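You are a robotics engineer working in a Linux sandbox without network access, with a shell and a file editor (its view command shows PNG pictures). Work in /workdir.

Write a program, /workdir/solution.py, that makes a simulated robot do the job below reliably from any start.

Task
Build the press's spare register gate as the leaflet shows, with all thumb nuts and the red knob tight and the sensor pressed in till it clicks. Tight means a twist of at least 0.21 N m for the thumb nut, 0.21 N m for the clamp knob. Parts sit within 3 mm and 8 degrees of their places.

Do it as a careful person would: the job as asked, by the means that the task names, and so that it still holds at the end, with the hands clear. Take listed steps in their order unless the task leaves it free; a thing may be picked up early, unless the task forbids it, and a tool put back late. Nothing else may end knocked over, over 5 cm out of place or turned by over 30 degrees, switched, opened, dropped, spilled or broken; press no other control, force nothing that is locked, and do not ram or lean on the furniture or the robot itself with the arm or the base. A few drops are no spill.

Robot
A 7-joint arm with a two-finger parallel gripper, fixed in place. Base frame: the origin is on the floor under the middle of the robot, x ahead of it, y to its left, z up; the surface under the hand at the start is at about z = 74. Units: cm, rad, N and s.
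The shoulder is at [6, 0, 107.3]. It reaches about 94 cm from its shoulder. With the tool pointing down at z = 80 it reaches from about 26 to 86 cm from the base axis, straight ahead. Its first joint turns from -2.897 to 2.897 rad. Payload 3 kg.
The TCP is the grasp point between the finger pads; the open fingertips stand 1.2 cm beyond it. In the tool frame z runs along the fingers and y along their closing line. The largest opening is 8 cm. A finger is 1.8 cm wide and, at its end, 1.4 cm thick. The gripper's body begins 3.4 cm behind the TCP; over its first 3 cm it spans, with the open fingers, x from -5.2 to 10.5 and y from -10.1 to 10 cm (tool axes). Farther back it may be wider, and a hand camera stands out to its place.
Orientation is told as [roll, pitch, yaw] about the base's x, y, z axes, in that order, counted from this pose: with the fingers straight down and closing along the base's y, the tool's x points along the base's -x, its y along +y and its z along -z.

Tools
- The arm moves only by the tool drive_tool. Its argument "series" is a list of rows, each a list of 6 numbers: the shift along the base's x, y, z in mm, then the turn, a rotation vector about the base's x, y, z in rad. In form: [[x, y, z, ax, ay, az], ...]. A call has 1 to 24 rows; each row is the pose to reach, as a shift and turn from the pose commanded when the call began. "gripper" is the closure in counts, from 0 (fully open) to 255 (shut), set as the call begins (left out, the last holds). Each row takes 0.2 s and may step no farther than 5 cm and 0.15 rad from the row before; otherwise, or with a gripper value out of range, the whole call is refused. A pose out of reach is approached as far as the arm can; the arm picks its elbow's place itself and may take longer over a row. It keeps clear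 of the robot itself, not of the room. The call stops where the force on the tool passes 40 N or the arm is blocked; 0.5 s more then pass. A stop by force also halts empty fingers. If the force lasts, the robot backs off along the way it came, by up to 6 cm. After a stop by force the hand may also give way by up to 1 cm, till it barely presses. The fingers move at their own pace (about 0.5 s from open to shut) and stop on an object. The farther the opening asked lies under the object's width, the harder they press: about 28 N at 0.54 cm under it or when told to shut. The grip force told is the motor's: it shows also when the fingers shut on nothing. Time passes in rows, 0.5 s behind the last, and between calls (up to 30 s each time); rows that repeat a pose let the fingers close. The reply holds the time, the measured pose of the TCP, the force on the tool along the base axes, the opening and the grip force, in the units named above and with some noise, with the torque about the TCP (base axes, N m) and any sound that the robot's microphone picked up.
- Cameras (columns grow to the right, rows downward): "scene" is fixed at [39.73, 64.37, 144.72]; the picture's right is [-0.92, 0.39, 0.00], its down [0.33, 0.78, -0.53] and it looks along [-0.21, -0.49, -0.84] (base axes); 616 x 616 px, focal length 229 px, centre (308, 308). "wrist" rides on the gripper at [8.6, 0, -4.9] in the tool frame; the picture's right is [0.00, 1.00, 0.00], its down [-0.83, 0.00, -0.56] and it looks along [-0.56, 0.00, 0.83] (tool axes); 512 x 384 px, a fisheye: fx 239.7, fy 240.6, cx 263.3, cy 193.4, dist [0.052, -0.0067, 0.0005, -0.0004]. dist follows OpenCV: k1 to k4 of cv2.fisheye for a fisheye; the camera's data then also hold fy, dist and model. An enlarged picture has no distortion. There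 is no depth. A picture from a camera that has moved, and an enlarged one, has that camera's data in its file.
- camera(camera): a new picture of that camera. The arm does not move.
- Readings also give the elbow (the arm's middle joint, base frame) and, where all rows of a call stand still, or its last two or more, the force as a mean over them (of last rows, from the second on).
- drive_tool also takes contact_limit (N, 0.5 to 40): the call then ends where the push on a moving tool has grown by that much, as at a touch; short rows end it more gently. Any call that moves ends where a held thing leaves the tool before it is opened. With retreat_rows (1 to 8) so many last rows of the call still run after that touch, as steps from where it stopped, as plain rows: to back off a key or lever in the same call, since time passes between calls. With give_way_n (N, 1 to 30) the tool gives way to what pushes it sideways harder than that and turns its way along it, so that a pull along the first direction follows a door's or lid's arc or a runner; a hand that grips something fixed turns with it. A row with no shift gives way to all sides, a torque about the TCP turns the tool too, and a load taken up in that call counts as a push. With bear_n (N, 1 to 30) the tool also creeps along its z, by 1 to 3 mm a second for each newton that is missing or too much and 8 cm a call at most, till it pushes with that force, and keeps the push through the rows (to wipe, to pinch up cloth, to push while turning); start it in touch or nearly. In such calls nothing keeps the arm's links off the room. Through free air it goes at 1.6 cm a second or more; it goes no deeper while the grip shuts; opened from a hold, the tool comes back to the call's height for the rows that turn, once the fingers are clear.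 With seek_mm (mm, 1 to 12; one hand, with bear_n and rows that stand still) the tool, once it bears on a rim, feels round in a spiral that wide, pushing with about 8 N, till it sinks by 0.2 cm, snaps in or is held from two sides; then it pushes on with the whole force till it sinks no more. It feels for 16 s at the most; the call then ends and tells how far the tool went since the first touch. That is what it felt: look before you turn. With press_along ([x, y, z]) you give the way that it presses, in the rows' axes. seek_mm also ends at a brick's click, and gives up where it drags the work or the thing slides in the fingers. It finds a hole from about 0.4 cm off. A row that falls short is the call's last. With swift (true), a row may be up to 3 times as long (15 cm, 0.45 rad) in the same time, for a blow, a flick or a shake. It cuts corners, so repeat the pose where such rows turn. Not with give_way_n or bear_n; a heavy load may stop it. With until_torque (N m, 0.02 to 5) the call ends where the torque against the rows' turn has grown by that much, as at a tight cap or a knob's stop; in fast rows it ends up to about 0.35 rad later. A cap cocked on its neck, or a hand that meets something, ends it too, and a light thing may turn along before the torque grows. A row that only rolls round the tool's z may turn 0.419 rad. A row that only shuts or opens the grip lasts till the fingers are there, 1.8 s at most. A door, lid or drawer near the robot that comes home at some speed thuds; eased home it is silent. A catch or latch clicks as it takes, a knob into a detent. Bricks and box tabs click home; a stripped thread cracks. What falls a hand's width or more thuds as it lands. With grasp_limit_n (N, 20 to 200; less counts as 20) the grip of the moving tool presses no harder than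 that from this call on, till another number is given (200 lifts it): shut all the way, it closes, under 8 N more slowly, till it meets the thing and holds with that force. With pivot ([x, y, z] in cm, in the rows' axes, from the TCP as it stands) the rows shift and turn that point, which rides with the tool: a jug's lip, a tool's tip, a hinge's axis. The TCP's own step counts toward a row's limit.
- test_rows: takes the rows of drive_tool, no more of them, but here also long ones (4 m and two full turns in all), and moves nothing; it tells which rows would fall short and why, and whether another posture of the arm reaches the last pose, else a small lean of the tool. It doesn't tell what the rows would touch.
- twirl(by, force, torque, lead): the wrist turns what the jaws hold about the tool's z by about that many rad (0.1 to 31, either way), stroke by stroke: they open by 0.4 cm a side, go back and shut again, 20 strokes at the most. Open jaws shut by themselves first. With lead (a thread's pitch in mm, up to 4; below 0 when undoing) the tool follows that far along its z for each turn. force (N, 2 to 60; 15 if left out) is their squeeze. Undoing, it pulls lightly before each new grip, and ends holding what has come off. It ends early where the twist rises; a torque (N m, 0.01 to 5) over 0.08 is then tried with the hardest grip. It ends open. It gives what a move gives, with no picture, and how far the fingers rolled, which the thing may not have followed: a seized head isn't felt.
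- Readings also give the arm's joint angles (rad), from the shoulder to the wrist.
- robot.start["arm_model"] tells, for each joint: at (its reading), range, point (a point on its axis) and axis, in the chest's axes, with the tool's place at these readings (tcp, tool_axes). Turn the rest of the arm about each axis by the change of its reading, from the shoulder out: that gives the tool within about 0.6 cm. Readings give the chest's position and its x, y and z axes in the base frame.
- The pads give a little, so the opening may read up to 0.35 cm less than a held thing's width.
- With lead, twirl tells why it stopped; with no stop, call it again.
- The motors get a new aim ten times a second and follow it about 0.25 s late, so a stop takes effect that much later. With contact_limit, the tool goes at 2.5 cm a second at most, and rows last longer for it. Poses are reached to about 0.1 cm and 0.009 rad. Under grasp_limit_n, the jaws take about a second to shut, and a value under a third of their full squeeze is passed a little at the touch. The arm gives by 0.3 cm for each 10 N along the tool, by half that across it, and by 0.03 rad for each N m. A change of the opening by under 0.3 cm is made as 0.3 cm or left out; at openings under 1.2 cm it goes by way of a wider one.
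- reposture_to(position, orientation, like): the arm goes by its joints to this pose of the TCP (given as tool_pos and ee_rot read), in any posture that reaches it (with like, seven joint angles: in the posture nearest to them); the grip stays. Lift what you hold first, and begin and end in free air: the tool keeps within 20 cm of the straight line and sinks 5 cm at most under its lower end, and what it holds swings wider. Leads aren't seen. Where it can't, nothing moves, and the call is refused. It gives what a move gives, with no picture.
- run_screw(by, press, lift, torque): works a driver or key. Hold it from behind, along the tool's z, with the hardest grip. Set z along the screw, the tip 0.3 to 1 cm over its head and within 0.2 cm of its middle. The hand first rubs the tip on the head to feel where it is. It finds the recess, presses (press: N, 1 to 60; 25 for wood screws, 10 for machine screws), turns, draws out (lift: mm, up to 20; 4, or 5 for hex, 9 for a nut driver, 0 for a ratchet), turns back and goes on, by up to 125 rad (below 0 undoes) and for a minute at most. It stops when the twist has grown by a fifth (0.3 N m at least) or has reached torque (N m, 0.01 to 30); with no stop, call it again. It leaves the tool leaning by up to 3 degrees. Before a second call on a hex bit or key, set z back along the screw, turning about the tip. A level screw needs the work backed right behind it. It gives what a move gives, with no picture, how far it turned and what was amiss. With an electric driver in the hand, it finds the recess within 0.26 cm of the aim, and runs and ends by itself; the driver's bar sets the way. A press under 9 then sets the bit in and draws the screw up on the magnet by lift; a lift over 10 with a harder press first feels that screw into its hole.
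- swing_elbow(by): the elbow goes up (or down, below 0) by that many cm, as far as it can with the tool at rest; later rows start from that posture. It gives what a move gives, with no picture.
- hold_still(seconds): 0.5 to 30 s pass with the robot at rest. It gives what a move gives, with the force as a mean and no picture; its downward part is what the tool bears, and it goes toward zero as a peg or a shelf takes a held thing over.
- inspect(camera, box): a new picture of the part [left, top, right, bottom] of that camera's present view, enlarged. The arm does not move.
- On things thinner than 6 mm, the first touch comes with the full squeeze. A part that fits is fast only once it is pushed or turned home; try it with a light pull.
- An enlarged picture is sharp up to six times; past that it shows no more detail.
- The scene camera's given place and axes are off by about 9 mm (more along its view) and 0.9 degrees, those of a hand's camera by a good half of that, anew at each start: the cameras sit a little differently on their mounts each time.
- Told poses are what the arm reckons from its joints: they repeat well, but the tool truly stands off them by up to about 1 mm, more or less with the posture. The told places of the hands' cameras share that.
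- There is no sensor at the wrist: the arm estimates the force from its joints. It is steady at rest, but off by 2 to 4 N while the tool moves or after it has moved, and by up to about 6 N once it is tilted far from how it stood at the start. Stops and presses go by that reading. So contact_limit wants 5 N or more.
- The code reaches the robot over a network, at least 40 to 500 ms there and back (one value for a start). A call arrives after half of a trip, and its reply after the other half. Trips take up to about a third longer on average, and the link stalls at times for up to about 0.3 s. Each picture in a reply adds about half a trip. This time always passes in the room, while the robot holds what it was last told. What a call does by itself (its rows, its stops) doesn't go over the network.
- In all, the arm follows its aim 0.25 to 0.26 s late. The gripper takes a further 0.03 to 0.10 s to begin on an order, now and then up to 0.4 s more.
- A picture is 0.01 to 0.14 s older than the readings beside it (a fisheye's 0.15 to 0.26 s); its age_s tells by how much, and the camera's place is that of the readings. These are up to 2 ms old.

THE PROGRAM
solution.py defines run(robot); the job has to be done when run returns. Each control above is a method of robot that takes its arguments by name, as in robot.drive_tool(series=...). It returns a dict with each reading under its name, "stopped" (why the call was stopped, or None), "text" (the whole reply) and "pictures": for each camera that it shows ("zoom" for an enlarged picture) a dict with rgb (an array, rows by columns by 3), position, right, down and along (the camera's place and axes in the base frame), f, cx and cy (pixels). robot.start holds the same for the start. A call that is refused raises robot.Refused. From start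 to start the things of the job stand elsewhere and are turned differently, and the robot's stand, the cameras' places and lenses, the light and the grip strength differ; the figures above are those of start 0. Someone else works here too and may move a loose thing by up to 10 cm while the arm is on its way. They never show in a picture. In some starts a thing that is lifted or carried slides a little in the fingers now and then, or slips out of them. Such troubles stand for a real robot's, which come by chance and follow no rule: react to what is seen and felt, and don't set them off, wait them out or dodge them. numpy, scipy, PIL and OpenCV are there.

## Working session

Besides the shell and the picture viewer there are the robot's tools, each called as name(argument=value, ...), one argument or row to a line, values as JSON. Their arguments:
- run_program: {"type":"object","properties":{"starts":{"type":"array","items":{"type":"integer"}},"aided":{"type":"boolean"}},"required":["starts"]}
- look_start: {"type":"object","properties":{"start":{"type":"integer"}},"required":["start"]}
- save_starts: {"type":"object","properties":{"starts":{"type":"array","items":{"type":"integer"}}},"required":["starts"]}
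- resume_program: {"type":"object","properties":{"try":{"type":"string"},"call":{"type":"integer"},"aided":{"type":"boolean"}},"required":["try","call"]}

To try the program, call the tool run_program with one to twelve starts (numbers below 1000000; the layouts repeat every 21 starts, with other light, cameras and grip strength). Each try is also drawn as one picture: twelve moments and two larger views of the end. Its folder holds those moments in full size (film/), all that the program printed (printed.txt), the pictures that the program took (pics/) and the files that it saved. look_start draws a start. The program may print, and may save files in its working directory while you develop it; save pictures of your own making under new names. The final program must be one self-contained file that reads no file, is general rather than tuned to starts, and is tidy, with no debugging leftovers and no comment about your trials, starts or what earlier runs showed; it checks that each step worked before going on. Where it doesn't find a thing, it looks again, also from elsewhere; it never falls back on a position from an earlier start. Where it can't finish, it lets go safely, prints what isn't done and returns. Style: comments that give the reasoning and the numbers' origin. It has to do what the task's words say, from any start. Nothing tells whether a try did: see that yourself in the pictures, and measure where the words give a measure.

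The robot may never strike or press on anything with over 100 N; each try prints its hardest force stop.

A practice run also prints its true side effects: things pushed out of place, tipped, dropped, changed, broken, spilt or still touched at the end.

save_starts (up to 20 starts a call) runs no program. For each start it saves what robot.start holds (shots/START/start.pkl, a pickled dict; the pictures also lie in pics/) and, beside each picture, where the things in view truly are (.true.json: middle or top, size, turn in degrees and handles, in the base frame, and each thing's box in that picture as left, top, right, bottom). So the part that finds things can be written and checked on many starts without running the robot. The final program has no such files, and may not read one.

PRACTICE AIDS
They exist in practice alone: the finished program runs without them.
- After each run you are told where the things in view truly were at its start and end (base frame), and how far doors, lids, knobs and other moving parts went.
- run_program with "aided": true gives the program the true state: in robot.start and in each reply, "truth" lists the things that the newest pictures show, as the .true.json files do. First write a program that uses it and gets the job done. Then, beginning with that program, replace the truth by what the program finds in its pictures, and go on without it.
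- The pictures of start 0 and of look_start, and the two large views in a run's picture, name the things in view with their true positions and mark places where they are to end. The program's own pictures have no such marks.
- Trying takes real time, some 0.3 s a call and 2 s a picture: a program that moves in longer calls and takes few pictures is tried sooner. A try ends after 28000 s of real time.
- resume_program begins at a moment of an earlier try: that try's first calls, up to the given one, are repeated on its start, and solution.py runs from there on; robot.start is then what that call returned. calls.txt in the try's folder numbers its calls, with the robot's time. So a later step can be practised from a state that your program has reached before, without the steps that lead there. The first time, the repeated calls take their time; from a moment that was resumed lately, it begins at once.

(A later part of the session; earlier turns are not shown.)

```bash
cd /workdir && cat src/40_scene.py src/50_arm.py
```

```text
# ---------------------------------------------------------------- what lies where
class Thing:
    def __init__(self, kind, pose):
        self.kind, self.shape, self.pose = kind, kind.shape, pose
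        self.seated = False             # built into the gate

    @property
    def middle(self):
        return apply(self.pose, self.shape.middle)


class TopView:
    """The bench from straight above, pieced together from the steepest picture of each spot."""
    CELL = 0.25

    def __init__(self, pics, low, high, level):
        self.xs, self.ys = (np.arange(a, b, self.CELL) for a, b in zip(low, high))
        self.grid = np.stack(np.broadcast_arrays(self.xs[None], self.ys[:, None], level), -1)
        self.tones = np.full(self.grid.shape, 9.0, np.float32)          # like nothing
        self.source = np.full(self.grid.shape[:2], -1)
        self.pics = pics
        best = np.zeros(self.grid.shape[:2])
        for k, pic in enumerate(pics):
            steep = (pic.eye[2] - level) / norm(self.grid - pic.eye, axis=2)
            use = steep > np.maximum(best, 0.4)
            use[use] = in_sight(pic, self.grid[use], (), 1)
            self.tones[use] = tones(pic.sample(pic.soft, pic.project(self.grid)))[use]
            best[use], self.source[use] = steep[use], k

    def within(self, outline):
        """The cells inside a convex outline."""
        corners = np.round((outline - self.grid[0, 0, :2]) / self.CELL).astype(np.int32)
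        return cv2.fillConvexPoly(np.zeros(self.source.shape, np.uint8), corners, 1) > 0

    def shows(self, thing, blockers):
        """Whether a thing lies within the view, and most of it in sight."""
        pts = apply(thing.pose, thing.shape.skin(1.5))
        inside = (pts[:, :2] > self.grid[0, 0, :2]) & (pts[:, :2] < self.grid[-1, -1, :2])
        return inside.all(1).mean() > 0.5 and np.any([in_sight(pic, pts, blockers) for pic in self.pics], 0).mean() > 0.5

    def covered(self, thing):
        """The cells in which that thing shows."""
        out = np.zeros(self.source.shape, bool)
        near = norm(self.grid - thing.middle, axis=2) < thing.shape.size + 1
        back = inv(thing.pose)
        for k, pic in enumerate(self.pics):
            use = near & (self.source == k)
            if use.any():
                below = self.grid[use] + (self.grid[use] - pic.eye) * 0.1
                out[use] = thing.shape.hides(apply(back, below), apply(back, pic.eye), 0.1)
        return out

    def peaks(self, like, where, kind, rest, yaws, count):
        """The places and turns at which the kind's footprint covers its colour best."""
        n = int((kind.shape.size / 2 + 1.5) / self.CELL)
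        k = np.arange(-n, n + 1) * self.CELL
        under = np.stack(np.broadcast_arrays(k[None], k[:, None], -1.0), -1).reshape(-1, 3)
        under, above = apply(inv(rest), under), apply(inv(rest), (0, 0, 1e4))
        inner, outer = (np.any([solid.hides(under, above, grow) for solid in kind.cores], 0) for grow in (0, 0.8))
        rim = outer & ~inner
        stamp = (inner / inner.sum() - 0.85 * rim / rim.sum()).reshape(len(k), -1).astype(np.float32)
        best, turns = np.full(like.shape, -1.0), np.zeros(like.shape)
        for yaw in yaws:
            turned = cv2.warpAffine(stamp, cv2.getRotationMatrix2D((n, n), -np.degrees(yaw), 1), stamp.shape)
            match = cv2.filter2D(like, -1, turned, borderType=cv2.BORDER_CONSTANT)
            turns[match > best] = yaw
            best = np.maximum(best, match)
        best *= where
        found = []
        while len(found) < count and best.max() > 0.08:
            i, j = np.unravel_index(best.argmax(), best.shape)
            found.append((self.xs[j], self.ys[i], turns[i, j]))
            best[np.hypot(self.xs[None] - self.xs[j], self.ys[:, None] - self.ys[i]) < 1.5 + 0.08 * kind.shape.size] = 0
        return found


class Scene:
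    """All that is known to be on the bench."""

    def __init__(self, base, pics):
        self.base = Thing(GATE, base)
        self.things = [self.base]
        self.bench = base[2, 3]
        self.clutter = np.zeros((0, 3))         # points on things that are no part of the job
        self.outline = None                     # of the bench top
        self.ghosts = []                        # finds that a closer look did not bear out
        # Round the base most of the ground is bare, and greener than anything that lies on it.
        view = TopView(pics, base[:2, 3] - 30, base[:2, 3] + 30, self.bench)
        ground = view.tones[(view.source >= 0) & ~view.covered(self.base)]
        self.bench_tone = np.median(ground[ground[:, 2] > np.percentile(ground[:, 2], 85) - 0.04], 0)

    def of(self, kind):
        return [t for t in self.things if t.kind is kind]

    def loose(self, kinds=COUNTS):
        return [t for t in self.things if t.kind in kinds and not t.seated]

    def on_base(self, thing):
        x, y, _ = apply(inv(self.base.pose), thing.middle)
        return BASE.low[0] < x < BASE.high[0] and abs(y) < 15

    def blockers(self, *but):
        return [(t.shape, t.pose) for t in self.things if t not in but]

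    def level(self, x, y):
        """The height of what a thing would rest on there."""
        z = np.arange(0.05, 13, 0.1)
        column = np.c_[x + 0 * z, y + 0 * z, self.bench + z]
        inside = sum(t.shape.distance(apply(inv(t.pose), column)) < 0
                     for t in self.things if t.kind in FIXTURES or t.seated)
        return self.bench + (z[inside > 0].max() + 0.05 if inside.any() else 0)

    def colour_match(self, kind, pose, pics, blockers):
        """How much of the thing shows in its colour; of several boxes, the worst counts."""
        shares = []
        for solid in kind.cores:
            pts = solid.skin(max(0.4, solid.size / 25))
            inner = apply(pose, pts + 0.25 * (solid.middle - pts))
            samples = [np.zeros(3)]
            for pic in pics:
                seen = in_sight(pic, apply(pose, pts), blockers) & ~kind.shape.hides(pts, apply(inv(pose), pic.eye))
                if seen.any():
                    shades = tones(pic.sample(pic.soft, pic.project(inner[seen])[None]))[0]
                    samples.append(kind.likeness(shades - self.bench_tone))
            shares.append(np.concatenate(samples).mean())
        return min(shares)

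    def locate(self, kind, pose, pics, reach, blockers, swing=0.0, sigma=FLAT):
        """The best pose within `reach` and `swing` of the given one, and its merit from 0 to 1."""
        pts = apply(pose, kind.shape.skin(max(1.0, kind.shape.size / 10)))
        seen = np.array([in_sight(pic, pts, blockers) for pic in pics])
        shown = seen.sum(1) * np.sqrt([pic.scale(pts.mean(0)) for pic in pics])
        pics = [pics[k] for k in np.argsort(shown)[::-1][:4] if shown[k] > 0.3 * max(shown)]
        if not pics:
            return pose, 0.0
        middle = shift(*apply(pose, kind.shape.middle))
        steps = int(swing * kind.shape.size / 0.5)
        turns = [middle @ turn(z=a) @ inv(middle) @ pose for a in np.linspace(-swing, swing, 2 * steps + 1) * (steps > 0)]
        fits = [fit(kind.shape, start, pics, sigma, (0.35, 0.2, 0.1, 0.1), blockers)
                for _, start in search(kind.shape, turns, pics[0], reach, blockers)[:2]]
        pose, support = max(fits, key=lambda f: f[1], default=(pose, 0.0))
        colour = self.colour_match(kind, pose, pics, blockers)
        return pose, support * min(1, colour / 0.55) * min(1, seen.any(0).mean() / 0.5)

    def find(self, kind, view, count, rests, but=()):
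        """Up to `count` things of that kind that are not yet known, as (merit, pose), the best first."""
        others = [t for t in self.things if t not in but]
        like = kind.likeness(view.tones - self.bench_tone).astype(np.float32)
        for thing in others:
            # Something may lie on the base, the rack or the cradle; where it has their colour, it comes last.
            alike = min(1, 3 * kind.likeness(thing.kind.colour[0])) if thing.kind in FIXTURES else np.inf
            like[view.covered(thing)] *= max(0, 1 - 0.75 * alike)
        found, where = [], view.within(self.outline)
        for rest in rests:
            yaws = kind.yaws(rest, 1.5)
            swing = 0.0 if len(yaws) == 1 else yaws[1] * (2 if kind.shape.size < 8 else 1)
            if kind is LEAFLET:         # it faces the worker, as the base does; the floor's edges do not
                yaws = yaws[np.abs(wrap(yaws - yaw_of(self.base.pose))) < 0.7]
            for x, y, yaw in view.peaks(like, where, kind, rest, yaws, count + 4):
                level = self.level(x, y) if kind.shape.size < 10 else self.bench
                for way in (0, np.pi) if kind is RACK else (0,):
                    pose, merit = self.locate(kind, shift(x, y, level) @ turn(z=yaw + way) @ rest, view.pics, 1.5,
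                                              self.blockers(*but), swing)
                    found.append((merit, pose))
        best = []
        for merit, pose in sorted(found, key=lambda f: -f[0]):
            skin = apply(pose, np.vstack([kind.shape.skin(0.5), kind.cores[0].middle]))
            taken = self.blockers(*but) + [(kind.shape, p) for _, p in best]
            ghost = any(g.kind is kind and norm(between(g.pose, pose)[:3]) < 0.7 for g in self.ghosts)
            if merit > 0.3 and not ghost and all(s.distance(apply(inv(p), skin)).min() > -0.35 for s, p in taken):
                best.append((merit, pose))
        return best[:count]

    def add(self, kind, pose, pics):
        """Notes a thing, and what belongs with it."""
        self.things.append(Thing(kind, pose))
        if kind is LEAFLET:
            self.things.append(Thing(STAND, pose @ inv(kind.rests[0])))
        if kind is RACK:
            fingers = [self.locate(FINGER, pose @ seat, pics, 0.4, self.blockers()) for seat in RACK_SEATS]
            fingers = sorted(fingers, key=lambda f: -f[1])[:COUNTS[FINGER] - len(self.of(FINGER))]
            self.things += [Thing(FINGER, finger) for finger, merit in fingers if merit > 0.2]
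        if kind is PINCH and not self.of(CRADLE):
            under = shift(*pose[:2, 3], self.bench) @ turn(z=np.arctan2(pose[1, 2], pose[0, 2]))
            tries = [self.locate(CRADLE, under @ shift(y=3 * s), pics, 0.3, self.blockers()) for s in SIDES]
            self.things.append(Thing(CRADLE, max(tries, key=lambda t: t[1])[0]))

    def update(self, view):
        """Forgets the things that this view shows to be gone, and looks in it for all that are missing."""
        for thing in self.loose() + self.of(RACK) + self.of(CRADLE):
            if view.shows(thing, self.blockers(thing)):
                thing.pose, merit = self.locate(thing.kind, thing.pose, view.pics, 0.5, self.blockers(thing), 0.1)
                if merit < 0.3:
                    note("gone", thing.kind.name, merit)  # DEV
                    self.things.remove(thing)
        # Things are looked for as they usually lie before they are looked for toppled.  Large and
        # boldly coloured ones come first, and then no longer mislead the search for the others.
        order = (LEAFLET, RACK, DRIVE, PINCH, BRIDGE, BAR, GUIDE, PAD, SENSOR, KNOB, SPRING, BLOCK, NUT, FINGER)
        for usual, kind in itertools.product((True, False), order):
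            missing = (COUNTS[kind] or 1) - len(self.of(kind))
            if missing > 0:
                for merit, pose in self.find(kind, view, missing, kind.rests[:1] if usual else kind.rests):
                    if merit > (0.55 if usual else 0.3):
                        note("found", kind.name, (inv(self.base.pose) @ pose)[:3, 3], pose[2, :3], merit)  # DEV
                        self.add(kind, pose, view.pics)
        self.map_clutter(view)

    def map_clutter(self, view):
        """Notes what is neither bench nor a known thing, and takes it to be 1 cm high."""
        known = np.any([view.covered(t) for t in self.things], 0).astype(np.uint8)
        odd = view.within(self.outline) & (np.abs(view.tones - self.bench_tone) > (1.2, 0.2, 0.09)).any(-1)
        odd &= (view.source >= 0) & (cv2.dilate(known, np.ones((7, 7))) == 0)
        stale = ((self.clutter[:, :2] > view.grid[0, 0, :2]) & (self.clutter[:, :2] < view.grid[-1, -1, :2])).all(1)
        self.clutter = np.vstack([self.clutter[~stale], view.grid[cv2.erode(odd.astype(np.uint8), np.ones((2, 2))) > 0]])

    def map_bench(self, view):
        """Notes the outline of all that is bench-coloured."""
        green = (np.abs(view.tones - self.bench_tone) < (0.8, 0.12, 0.05)).all(-1).astype(np.uint8)
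        hull = cv2.convexHull(cv2.findNonZero(cv2.erode(green, np.ones((5, 5)))))
        self.outline = view.grid[0, 0, :2] + hull[:, 0] * view.CELL

    def inland(self, point):
        """How far a point lies inside the bench's edge."""
        return cv2.pointPolygonTest(self.outline.astype(np.float32), tuple(map(float, point[:2])), True)


class Relief:
    """The heights of all that is on the bench round a point.  What clears it can always rise straight up."""
    CELLS = 400

    def __init__(self, scene, centre, cell, margins, but=()):
        self.cell, self.margins = cell, margins
        self.low = centre[:2] - cell * self.CELLS / 2
        heights = np.full((self.CELLS, self.CELLS), scene.bench, np.float32)
        near = [t for t in scene.things if t not in but and norm(t.middle - centre) < t.shape.size / 2 + 0.7 * cell * self.CELLS]
        for pts in [apply(t.pose, t.shape.skin(cell)) for t in near]:
            np.maximum.at(heights, self.cells(pts), pts[:, 2])
        for dx, dy in itertools.product((0, 0.12), repeat=2):
            np.maximum.at(heights, self.cells(scene.clutter + (dx, dy, 0)), scene.clutter[:, 2])
        heights = cv2.morphologyEx(heights, cv2.MORPH_CLOSE, np.ones((3, 3)))
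        heights[[0, -1]] = heights[:, [0, -1]] = scene.bench        # what lay outside has piled up on the border
        self.widened = []
        for n in np.round(np.array(margins) / cell).astype(int):
            k = np.arange(-n, n + 1)
            self.widened.append(cv2.dilate(heights, (np.hypot(k[None], k[:, None]) < n + 0.5).astype(np.uint8)))

    def cells(self, pts):
        ij = np.clip(((pts[..., :2] - self.low) / self.cell).astype(int), 0, self.CELLS - 1)
        return ij[..., 0], ij[..., 1]

    def gaps(self, poses, pts):
        """For each margin and pose: the least height of the points over the relief widened by that margin."""
        world = pts @ poses[:, :3, :3].transpose(0, 2, 1) + poses[:, None, :3, 3]
        cells = self.cells(world)
        return np.array([(world[..., 2] - heights[cells]).min(1) for heights in self.widened])


# ---------------------------------------------------------------- the arm
class Trouble(Exception):
    """A step did not work out."""


def polar(T):
    """A tool pose as bearing, radius, height, yaw against the bearing, and lean (two numbers).

    Paths that are straight in these keep off the robot and inside the range of its last joint,
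    which allows a yaw of -2.08 to 3.65 against the bearing.
    """
    upright = T @ DOWN
    axis = np.cross((0, 0, 1), upright[:3, 2])
    lean = axis * np.arctan2(norm(axis), upright[2, 2]) / max(norm(axis), 1e-9)
    yaw = yaw_of(turn(*-lean) @ upright)
    bearing = np.arctan2(T[1, 3], T[0, 3] - SHOULDER[0])
    return np.array([bearing, norm(T[:2, 3] - SHOULDER[:2]), T[2, 3], wrap(yaw - bearing - 0.785) + 0.785,
                     *apply(turn(z=-yaw), lean)[:2]])


def unpolar(v):
    bearing, radius, z, yaw, *lean = v
    return (shift(SHOULDER[0] + radius * np.cos(bearing), radius * np.sin(bearing), z)
            @ turn(z=bearing + yaw) @ turn(*lean) @ DOWN)


def counts(opening):
    """The opening falls evenly from 8 cm at 0 counts to none at 255."""
    return int(np.clip(255 * (1 - opening / 8.05), 0, 255))


class Arm:
    def __init__(self, robot):
        self.robot = robot
        model = robot.start["arm_model"]
        chest = np.array(robot.start["chest position"])
        self.at, self.limits = np.array(model["at"]), np.array(model["range"])
        self.points, self.axes = np.array(model["point"]) + chest, np.array([unit(a) for a in model["axis"]])
        self.read(robot.start)
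        self.home = self.tool           # the tool's pose at the readings self.at
        self.aim, self.trust = self.tool, 0
        self.mount = np.eye(4)

    def read(self, reply):
        self.tool = shift(*reply["tool_pos"])
        self.tool[:3, :3] = Rotation.from_euler("xyz", reply["ee_rot"]).as_matrix() @ DOWN[:3, :3]
        self.opening, self.squeeze = reply["gripper_width"], reply["gripper_force"]
        self.force = np.array(reply["ft_force"])
        self.joints = np.array(reply["joint angles"])
        self.stopped, self.text = reply["stopped"], reply["text"]

    def drive(self, poses, **options):
        rows = [between(self.aim, T) * (10, 10, 10, 1, 1, 1) for T in poses]
        try:
            self.read(self.robot.drive_tool(series=np.round(rows, 5).tolist(), **options))
        except self.robot.Refused as refusal:
            raise Trouble(f"a move was refused: {refusal}")
        self.aim = poses[-1]
        if self.stopped or "bear_n" in options:
            self.aim, self.trust = self.tool, 0

    def follow(self, poses, **options):
        """Drives through the poses, one row each; tells whether it got to the end.

        Rows count from the commanded pose, which is not told.  The measured pose scatters
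        round it by half a millimetre, so a running mean of the difference keeps track of it.
        """
        poses = line(self.aim, poses[0], 4.5) + list(poses[1:])
        for k in range(0, len(poses), 24):
            self.drive(poses[k:k + 24], **options)
            off = between(self.aim, self.tool)
            if self.stopped or norm(off[:3]) > 2.5:
                self.aim, self.trust = self.tool, 0
                return False
            self.trust = 1 if norm(off[:3]) > 0.2 or norm(off[3:]) > 0.02 else min(self.trust + 1, 4)
            self.aim = moved(self.aim, off / self.trust)
        return True

    def glide(self, goal, step=1.5, rest=0, **options):
        """A straight move; `rest` rows at its end let the arm come to a stand."""
        return self.follow(line(self.aim, goal, step) + [goal] * rest, **options)

    def rise(self, by, step=1.0, **options):
        return self.glide(shift(z=by) @ self.aim, step, **options)

    def rolls(self, by, step=0.4):
        """A row in which the fingers move, and then rows that only roll round the tool's z."""
        return [self.aim @ turn(z=a) for a in np.linspace(0, by, int(np.ceil(abs(by) / step)) + 1)]

    def set_opening(self, opening):
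        self.drive([self.aim] * 2, gripper=counts(opening))
        if opening and not self.trust:          # rid of its load, the tool springs to the commanded pose
            self.aim, self.trust = self.tool, 1

    def slack(self, poses):
        """How far (rad) the joints stay from their limits at each pose; below zero out of reach."""
        v = np.array([polar(T) for T in poses])
        q = np.c_[v[:, 0], np.tile((0.4, 0, 1.7, 0, 1.04), (len(v), 1)), -v[:, 3]]
        for _ in range(16):
            R, t, columns = np.tile(np.eye(3), (len(q), 1, 1)), np.zeros((len(q), 3)), []
            for point, axis, angle in zip(self.points, self.axes, (q - self.at).T):
                columns.append((R @ axis, R @ point + t))
                R = R @ Rotation.from_rotvec(np.outer(angle, axis)).as_matrix()
                t = columns[-1][1] - R @ point
            tcp = R @ self.home[:3, 3] + t
            # A radian counts as 30 cm.
            J = np.stack([np.c_[np.cross(a, tcp - p) / 30, a] for a, p in columns], -1)
            error = np.c_[(poses[:, :3, 3] - tcp) / 30,
                          Rotation.from_matrix(poses[:, :3, :3] @ (R @ self.home[:3, :3]).transpose(0, 2, 1)).as_rotvec()]
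            Jt = J.transpose(0, 2, 1)
            step = (Jt @ np.linalg.solve(J @ Jt + 0.003 * np.eye(6), error[..., None]))[..., 0]
            q = q + step / np.maximum(1, np.abs(step).max(1, keepdims=True) / 0.5)
        limits = self.limits.copy()
        limits[3, 0] = 0.5              # the elbow is straight at 0.47, and the arm is at its longest
        return np.where(norm(error, axis=1) < 0.01, np.minimum(q - limits[:, 0], limits[:, 1] - q).min(1), -1.0)

    def picture(self, point=None, radius=None):
        """A wrist picture enlarged round that point, or as wide as an enlarged one can be."""
        centre, half = np.array([263.0, 192.0]), 190
        if point is not None:
            q = apply(inv(self.tool @ CAMERA @ self.mount), point)
            half = int(np.clip(240 * radius / norm(q), 45, 190))
            centre = np.clip(fisheye(q, LENS) * 240 + centre, half, np.array([512, 384]) - half)
        box = [int(c + s * half) for s in (-1, 1) for c in centre]
        return self.develop(self.robot.inspect(camera="wrist", box=box)["pictures"]["zoom"])

    def develop(self, data):
        # The camera's place is taken from the tool's, so that both share any offset of the readings.
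        pic = Picture(data, self.tool @ CAMERA, self.mount)
        pic.hand = [(hand_shape(round(self.opening, 1)), self.tool)]
        return pic
```

```bash
cd /workdir && cat src/55_grasp.py src/60_survey.py
```

```text
# ---------------------------------------------------------------- choosing a grasp
# Where the pads may take each part: the point between them, the part's axis along which they
# close, the width there, and a price for holding it badly.  A price of POOR or more only serves
# to move the part to a better spot.
POOR = 2.0
HOLDS = {
    BAR: [((x, 0, 0.7), 1, 2.8, price) for x, price in ((0, 0), (1, 0.4), (-1, 0.4), (2, 1.2), (-2, 1.2), (4, POOR),
                                                        (-4, POOR), (7, 3), (-7, 3))] + [((0, 0, 0.7), 2, 1.4, POOR)],
    FINGER: [((0, 0, 2.8), 1, 0.8, 0), ((0, 0, 3.3), 1, 0.8, 0.3), ((0, 0, 2.8), 0, 2.0, 0.4), ((0, 0, 2), 0, 2.0, POOR)],
    NUT: [((0, 0, 1.0), 1, 2.8, 0), ((0, 0, 0.8), 2, 1.6, POOR)],
    BLOCK: [((0, 0, 2.75), 1, 1.64, 0), ((0, 0, 3.0), 1, 1.64, 0.3), ((0, 0, 1.7), 1, 1.64, POOR),
            ((0, 0, 4.15), 1, 0.48, POOR), ((0, 0, 2.25), 2, 4.5, POOR)],
    SPRING: [((0, 0, 1.1), 1, 1.6, 0), ((0, 0, 1.5), 1, 1.6, 0.3), ((0, 0, 1), 2, 2.0, POOR)],
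    BRIDGE: [((0, 2, 0.6), 1, 6.4, 0), ((0, 2.3, 0.6), 0, 2.7, 1.0)] + [((x, 0, 0.6), 1, 2.4, POOR) for x in (-2.6, 2.6)],
    SENSOR: [((0, 0, 4.5), 1, 2.2, 0), ((0, 0, 2.78), 2, 5.55, POOR), ((0, 0, 1.8), 1, 1.2, POOR)],
    PAD: [((x, 0, 1.3), 1, 1.8, 0.3 * abs(x)) for x in (0, 1.5, -1.5)] + [((0, 0, 1.3), 0, 5.0, 0.6), ((0, 0, 1.1), 2, 2.2, POOR)],
    GUIDE: [((x, 0, 0.7), 1, 2.4, 0.3 * abs(x)) for x in (0, 1.5, -1.5, 2.9, -2.9)] + [((0, 0, 0.7), 2, 1.4, POOR)],
    KNOB: [((0, 0, 1.0), 1, 3.2, 0), ((0, 0, 0.8), 2, 1.6, POOR)]}
HOLDS[DRIVE] = HOLDS[PINCH] = [((0, 0, z), 1, 2.4, 0.3 * abs(z)) for z in (0, 1.2, -1.2, 2.5, -2.5)]
MARGINS = (0.1, 0.2, 0.4, 0.8)          # room beside the hand ...
CRAMPED = np.array([1.5, 0.7, 0.2, 0])  # ... and the price of having no more
PLAY = 0.4                              # between each pad and the part on the way down
RELEASE = 0.2                           # and when they let go of it
DETOUR = 3.5                            # the price from which it pays to set a part down and take it anew
PAD_POINTS = np.array([(x, 0, z) for x in np.linspace(-0.9, 0.9, 19) for z in np.linspace(-0.7, 1.2, 20)])

# The tool's pose in the part's frame, and where the part is set down on its way (None: in its seat).
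Plan = collections.namedtuple("Plan", "price thing width grasp stage")


@functools.cache
def symmetries(kind):
    spins = [turn(z=a) for a in np.linspace(0, 2 * np.pi, kind.spins or 24, endpoint=False)]
    if kind in (BLOCK, SENSOR, NUT, KNOB):
        return np.array(spins)
    middle = shift(z=kind.shape.middle[2])
    return np.array(spins + [s @ middle @ turn(y=np.pi) @ inv(middle) for s in spins])


@functools.cache
def grasps(kind):
    """(price, width, the tool's pose in the part's frame), with the hand pitched every 15 degrees."""
    out = []
    # How far the point lies beyond the TCP.  The drive roller goes so deep between the tables
    # that only the last of the fingers fits beside it.
    depth = 0.75 if kind is DRIVE else 0.5
    for point, axis, width, price in HOLDS[kind]:
        closing = (turn(z=np.pi / 2), np.eye(4), turn(x=np.pi / 2))[axis]
        for way, pitch in itertools.product((0, np.pi) if kind.spins == 1 or axis == 2 else (0,), np.arange(-11, 13) * np.pi / 12):
            out.append((price, width, shift(*point) @ closing @ turn(y=pitch) @ turn(z=way) @ DOWN @ shift(z=-depth)))
    return out


def lean_price(tools):
    """The hand may lean by up to 0.9 rad, though less on the camera's side, and little across the jaws."""
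    lean = np.arccos(np.clip(-tools[:, 2, 2], -1, 1))
    across = np.abs(tools[:, 2, 1])
    return np.where((lean < 0.9) & (across < 0.55), 1.5 * lean ** 2 + across, np.inf)


def bite(kind, width, grasp):
    """How widely (cm, rms) the pads touch the part."""
    gap = kind.shape.distance(apply(grasp, PAD_POINTS + (0, width / 2, 0)))
    pts = PAD_POINTS[gap < min(gap.min(), 0.1) + 0.02]
    return norm(pts.std(0)) if len(pts) > 5 else 0.0


class Planner:
    def __init__(self, arm, scene, thing):
        self.arm, self.scene, self.thing, self.kind = arm, scene, thing, thing.kind
        self.reliefs = {}

    def gaps(self, pose, tools, opening):
        spot = tuple(np.round(apply(pose, self.kind.shape.middle)))
        if spot not in self.reliefs:
            self.reliefs[spot] = Relief(self.scene, np.array(spot), 0.1, MARGINS, [self.thing])
        return self.reliefs[spot].gaps(tools, hand_points(round(opening, 1)))

    def reach_price(self, tools):
        slack = np.minimum(*self.arm.slack(np.vstack([tools, shift(z=8) @ tools])).reshape(2, -1))
        return np.where(slack > 0.1, 2 * np.maximum(0.4 - slack, 0), np.inf)

    def options(self, pose, grasp, near):
        """The turns of the part into itself that leave the hand upright enough, and their prices."""
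        turns = symmetries(self.kind)
        price = lean_price(pose @ turns @ grasp)
        turns, price = turns[price < np.inf], price[price < np.inf]
        # Of equally good ones, the one that needs least turning of the hand.
        return turns, price + 0.03 * np.abs([polar(T)[3] - polar(near)[3] for T in pose @ turns @ grasp])

    def pick(self, pose, width, grasp):
        """The price of taking the part at that pose, and the grasp, turned and raised as need be."""
        turns, price = self.options(pose, grasp, self.arm.tool)
        if not len(turns):
            return np.inf, None
        tools = pose @ turns @ grasp
        gaps = np.minimum(*(self.gaps(pose, T, width + 2 * PLAY) for T in (tools, tools @ shift(z=-2))))
        lift = np.maximum(0.2 - gaps, 0)
        price = price + self.reach_price(tools) + CRAMPED[:, None] + lift
        margin, k = np.unravel_index(price.argmin(), price.shape)
        grasp = inv(pose) @ shift(z=lift[margin, k]) @ tools[k]
        hold = bite(self.kind, width, grasp)
        return (price[margin, k] + 8 * max(0.38 - hold, 0) if hold > 0.2 else np.inf), grasp

    def place(self, goal, width, grasp, near):
        """The price of setting the part down at the goal, and its turn into itself for that."""
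        turns, price = self.options(goal, grasp, near)
        if not len(turns):
            return np.inf, None
        tools = goal @ turns @ grasp
        price += np.where(self.gaps(goal, tools, width + 2 * RELEASE) > 0.08, CRAMPED[:, None], np.inf).min(0)
        price += self.reach_price(tools)
        return price.min(), turns[price.argmin()]

    def arc(self, goal, width, grasp):
        """The longest clockwise stroke of the hand round a stud: its price, the nut's turn at its start, its length."""
        if grasp[2, 2] > -0.997:        # a leaning hand cannot roll about the stud
            return np.inf, None, 0
        step = 0.1
        turns = np.array([turn(z=a) for a in np.arange(3.3, -1.8, -step) - polar(goal @ grasp)[3]])
        tools = goal @ turns @ grasp
        free = (self.gaps(goal, tools, width + 2 * PLAY) > 0.12) & (self.reach_price(tools) < np.inf)
        best = np.inf, None, 0
        for cramped, row in zip(CRAMPED[1:], free[1:]):
            for clear, run in itertools.groupby(range(len(row)), row.__getitem__):
                run = list(run)
                n = min(len(run) - 1, 30)
                if clear and n > 6 and cramped + 1 / (n * step) < best[0]:
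                    best = cramped + 1 / (n * step), turns[run[(len(run) - n) // 2]], n * step
        return best

    def carry(self, start, goal, final=True):
        """The cheapest way to bring the part from one pose to the other with one grasp, or None."""
        turns = symmetries(self.kind)
        screwed = final and self.kind in SCREWED
        options = [(price + lean_price(start @ turns @ G).min() + lean_price(goal @ turns @ G).min(), price, width, G)
                   for price, width, G in grasps(self.kind) if (price < POOR or not final) and not (screwed and G[2, 2] > -0.99)]
        best, limit = None, 9.0
        for least, price, width, grasp in sorted(options, key=lambda o: o[0]):
            if least >= limit:
                break
            taking, grasp = self.pick(start, width, grasp)
            price += taking
            if price < limit:
                price += (self.arc(goal, width, grasp) if screwed else self.place(goal, width, grasp, start @ grasp))[0]
            if price < limit:
                best, limit = Plan(price, self.thing, width, grasp, None if final else goal), price
        return best

    def stages(self, table=True):
        """For each way the part can lie, the roomiest spot on the bench within easy reach.

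        A small part may also lie on the feed table: only up there can the hand lean 45 degrees
        toward its camera, which standing a fallen part up calls for.
        """
        scene, shape = self.scene, self.kind.shape
        spots = apply(scene.base.pose, [(x, y, 0) for x in range(-26, 32, 2) for y in range(-44, 45, 2)])
        spots = spots[[scene.inland(p) > shape.size / 2 + 4 for p in spots]]
        awkward = (0.5 * np.maximum(np.abs(norm(spots[:, :2] - SHOULDER[:2], axis=1) - 50) - 8, 0)
                   + 0.04 * norm(spots - self.thing.middle, axis=1))
        margins = np.array([1.5, 3, 4.5, 6, 8])
        relief = Relief(scene, scene.base.middle, 0.5, margins, [self.thing])
        found = []
        for rest in self.kind.bench_rests:
            for yaw in self.kind.yaws(rest, 0.8 * shape.size):
                lying = turn(z=yaw_of(scene.base.pose) + yaw) @ rest
                poses = np.array([shift(*p) @ lying for p in spots])
                room = ((relief.gaps(poses, shape.skin(1.5)) > -0.2) * margins[:, None]).max(0)
                if room.any():
                    found.append(poses[np.where(room > 0, room - awkward, -np.inf).argmax()])
                high = shift(*apply(scene.base.pose, (-9, 0, 3.6))) @ lying
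                if table and shape.size < 9 and relief.gaps(high[None], shape.skin(1.5))[0, 0] > -0.2:
                    found.append(high)
        return found

    def cheapest(self, start, stages):
        plans = [self.carry(start, stage, False) for stage in stages]
        return min(filter(None, plans), key=lambda plan: plan.price, default=None)

    def detour(self, goal):
        """The first move of a way to the goal over one or two stages, or None."""
        stages = self.stages()
        ready = [stage for stage in stages if (plan := self.carry(stage, goal)) and plan.price < DETOUR]
        return (self.cheapest(self.thing.pose, ready)
                or self.cheapest(self.thing.pose, [stage for stage in stages if self.cheapest(stage, ready[:4])]))


# ---------------------------------------------------------------- getting about and looking round
# Turn against the base, pitch and distance of the views that calibrate the camera: turns of over a
# quarter circle show its sideways error, and the pitches its error in height.
CALIBRATION_VIEWS = ((-1.2, 0.1, 30), (0, 0.55, 29), (1.3, 0.1, 30), (2.6, 0.25, 29), (1.3, 0.45, 29), (0, 0, 32))
# Spots in the gate's frame whose pictures, each 40 cm wide, cover the bench within the arm's reach.
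SURVEY_SPOTS = ((-4, 36), (14, 24), (14, -8), (18, -38), (-8, -42), (-12, -18), (-12, 10))


def view_pose(point, distance, yaw, pitch):
    """The tool's pose that has the point in the middle of the picture."""
    return shift(*point) @ turn(z=yaw) @ turn(y=pitch) @ DOWN @ shift(*-apply(CAMERA, (0, 0, distance)))


class Surveyor:
    def __init__(self, robot):
        self.arm = Arm(robot)
        self.scene = None
        self.held = None                # the thing in the hand,
        self.grip = None                # its pose in the tool's frame,
        self.width = None               # and the opening on it

    def carried_points(self):
        pts = hand_points(round(self.arm.opening, 1))
        return pts if self.held is None else np.vstack([pts, apply(self.grip, self.held.shape.skin(0.6))])

    def travel(self, goal):
        """Straight up, over whatever is in the way with 1.5 cm to spare, and straight down."""
        arm = self.arm
        a, b = polar(arm.aim), polar(goal)
        # Rows of at most 4 cm and 0.13 rad.
        n = int(max(norm((b - a)[:3] * (max(a[1], b[1]), 1, 1)) / 4, (abs(b[0] + b[3] - a[0] - a[3]) + norm((b - a)[4:])) / 0.13)) + 1
        path = np.array([unpolar(v) for v in np.linspace(a, b, 3 * n + 1)])
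        if self.scene is not None:
            relief = Relief(self.scene, self.scene.base.middle, 0.5, (1.5,), [self.held])
            need = path[:, 2, 3] + 1.5 - relief.gaps(path, self.carried_points())[0]
            need = np.maximum(path[:, 2, 3], maximum_filter1d(need, 5))
            path[:, 2, 3] = np.minimum(np.maximum.accumulate(need), np.maximum.accumulate(need[::-1])[::-1])
        poses = [arm.aim]
        for k, corner in enumerate(list(path[::3]) + [goal]):
            if norm(between(poses[-1], corner)) > 0.05:
                # At either end the arm gets a row to catch up, so that it cuts no corner.
                poses += line(poses[-1], corner, 4.5, 0.14) if 0 < k <= n else [poses[-1]] * (k > 0) + line(poses[-1], corner, 2.5) + [corner]
        arm.follow(poses[1:] + [goal, goal])
        self.track()
        if norm(between(arm.tool, goal)) > 0.5:
            raise Trouble(f"the arm did not get where it should: {arm.stopped or 'out of reach'}")

    def track(self):
        if self.held is not None:
            self.held.pose = self.arm.tool @ self.grip

    def look_at(self, point, distance, radius, turns=(0, 0.8, -0.8, 1.6)):
        """A picture of that point from as steeply above as the arm can reach."""
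        bearing = np.arctan2(point[1], point[0] - SHOULDER[0])
        options = [(0.3 * abs(a) - pitch, view_pose(point, distance, bearing + a, pitch))
                   for a in turns for pitch in (0.45, 0.25, 0.05, -0.15, -0.35)]
        poses = np.array([pose for _, pose in sorted(options, key=lambda o: o[0])])
        good = self.arm.slack(poses) > 0.2
        if self.scene is not None:
            good &= Relief(self.scene, point, 0.5, (2.5,)).gaps(poses, self.carried_points())[0] > 2.5
        if not good.any():
            return None
        self.travel(poses[good.argmax()])
        return self.arm.picture(point, radius)

    def find_base(self):
        """Finds the base in the first picture, else in a sweep from side to side, and calibrates on it."""
        arm = self.arm
        for bearing in (None, 0, 0.6, 1.2, -0.6, -1.2):
            if bearing is None:
                pic = arm.develop(arm.robot.start["pictures"]["wrist"])
            else:
                self.travel(unpolar((bearing, 42, BENCH + 38, 0, 0, 0.2)))
                pic = arm.develop(arm.robot.camera(camera="wrist")["pictures"]["wrist"])
            found = spot_base(pic)
            if not found or found[0][1] < 0.45:
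                continue
            base, pics = found[0][0], []
            for yaw, pitch, distance in CALIBRATION_VIEWS:
                middle = apply(base, (0, 0, 3))
                pose = view_pose(middle, distance, yaw_of(base) + yaw, pitch)
                if arm.slack(pose[None])[0] > 0.1:
                    self.travel(pose)
                    pics.append(arm.picture(middle, 0.52 * distance))
            mount, base, misfit = calibrate(pics, base)
            note("calibrated", mount[:3, 3], base[:3, 3], misfit, len(pics))  # DEV
            if len(pics) >= 4 and misfit < 1.2:
                arm.mount, self.scene = mount, Scene(base, pics)
                return pics
        raise Trouble("the gate's base was not found")

    def survey(self, pics=()):
        """Looks over the whole bench."""
        scene = self.scene
        pics = list(pics) + [self.look_at(apply(scene.base.pose, (*spot, 0)), 37, 18.5) for spot in SURVEY_SPOTS]
        corners = apply(scene.base.pose, [(x, y, 0) for x in (-28, 36) for y in (-60, 54)])[:, :2]
        view = TopView([p for p in pics if p], corners.min(0), corners.max(0), scene.bench + 1)
        if scene.outline is None:
            scene.map_bench(view)
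        scene.update(view)

    def look_round(self, point):
        """Looks at what lies within 15 cm of a point, from two sides because the towers hide much."""
        point = np.array([*point[:2], self.scene.bench])
        pics = [self.look_at(point, 34, 18, turns) for turns in ((0, -0.8), (1.6, 0.8))]
        if any(pics):
            self.scene.update(TopView([p for p in pics if p], point[:2] - 16, point[:2] + 16, point[2] + 1))
```

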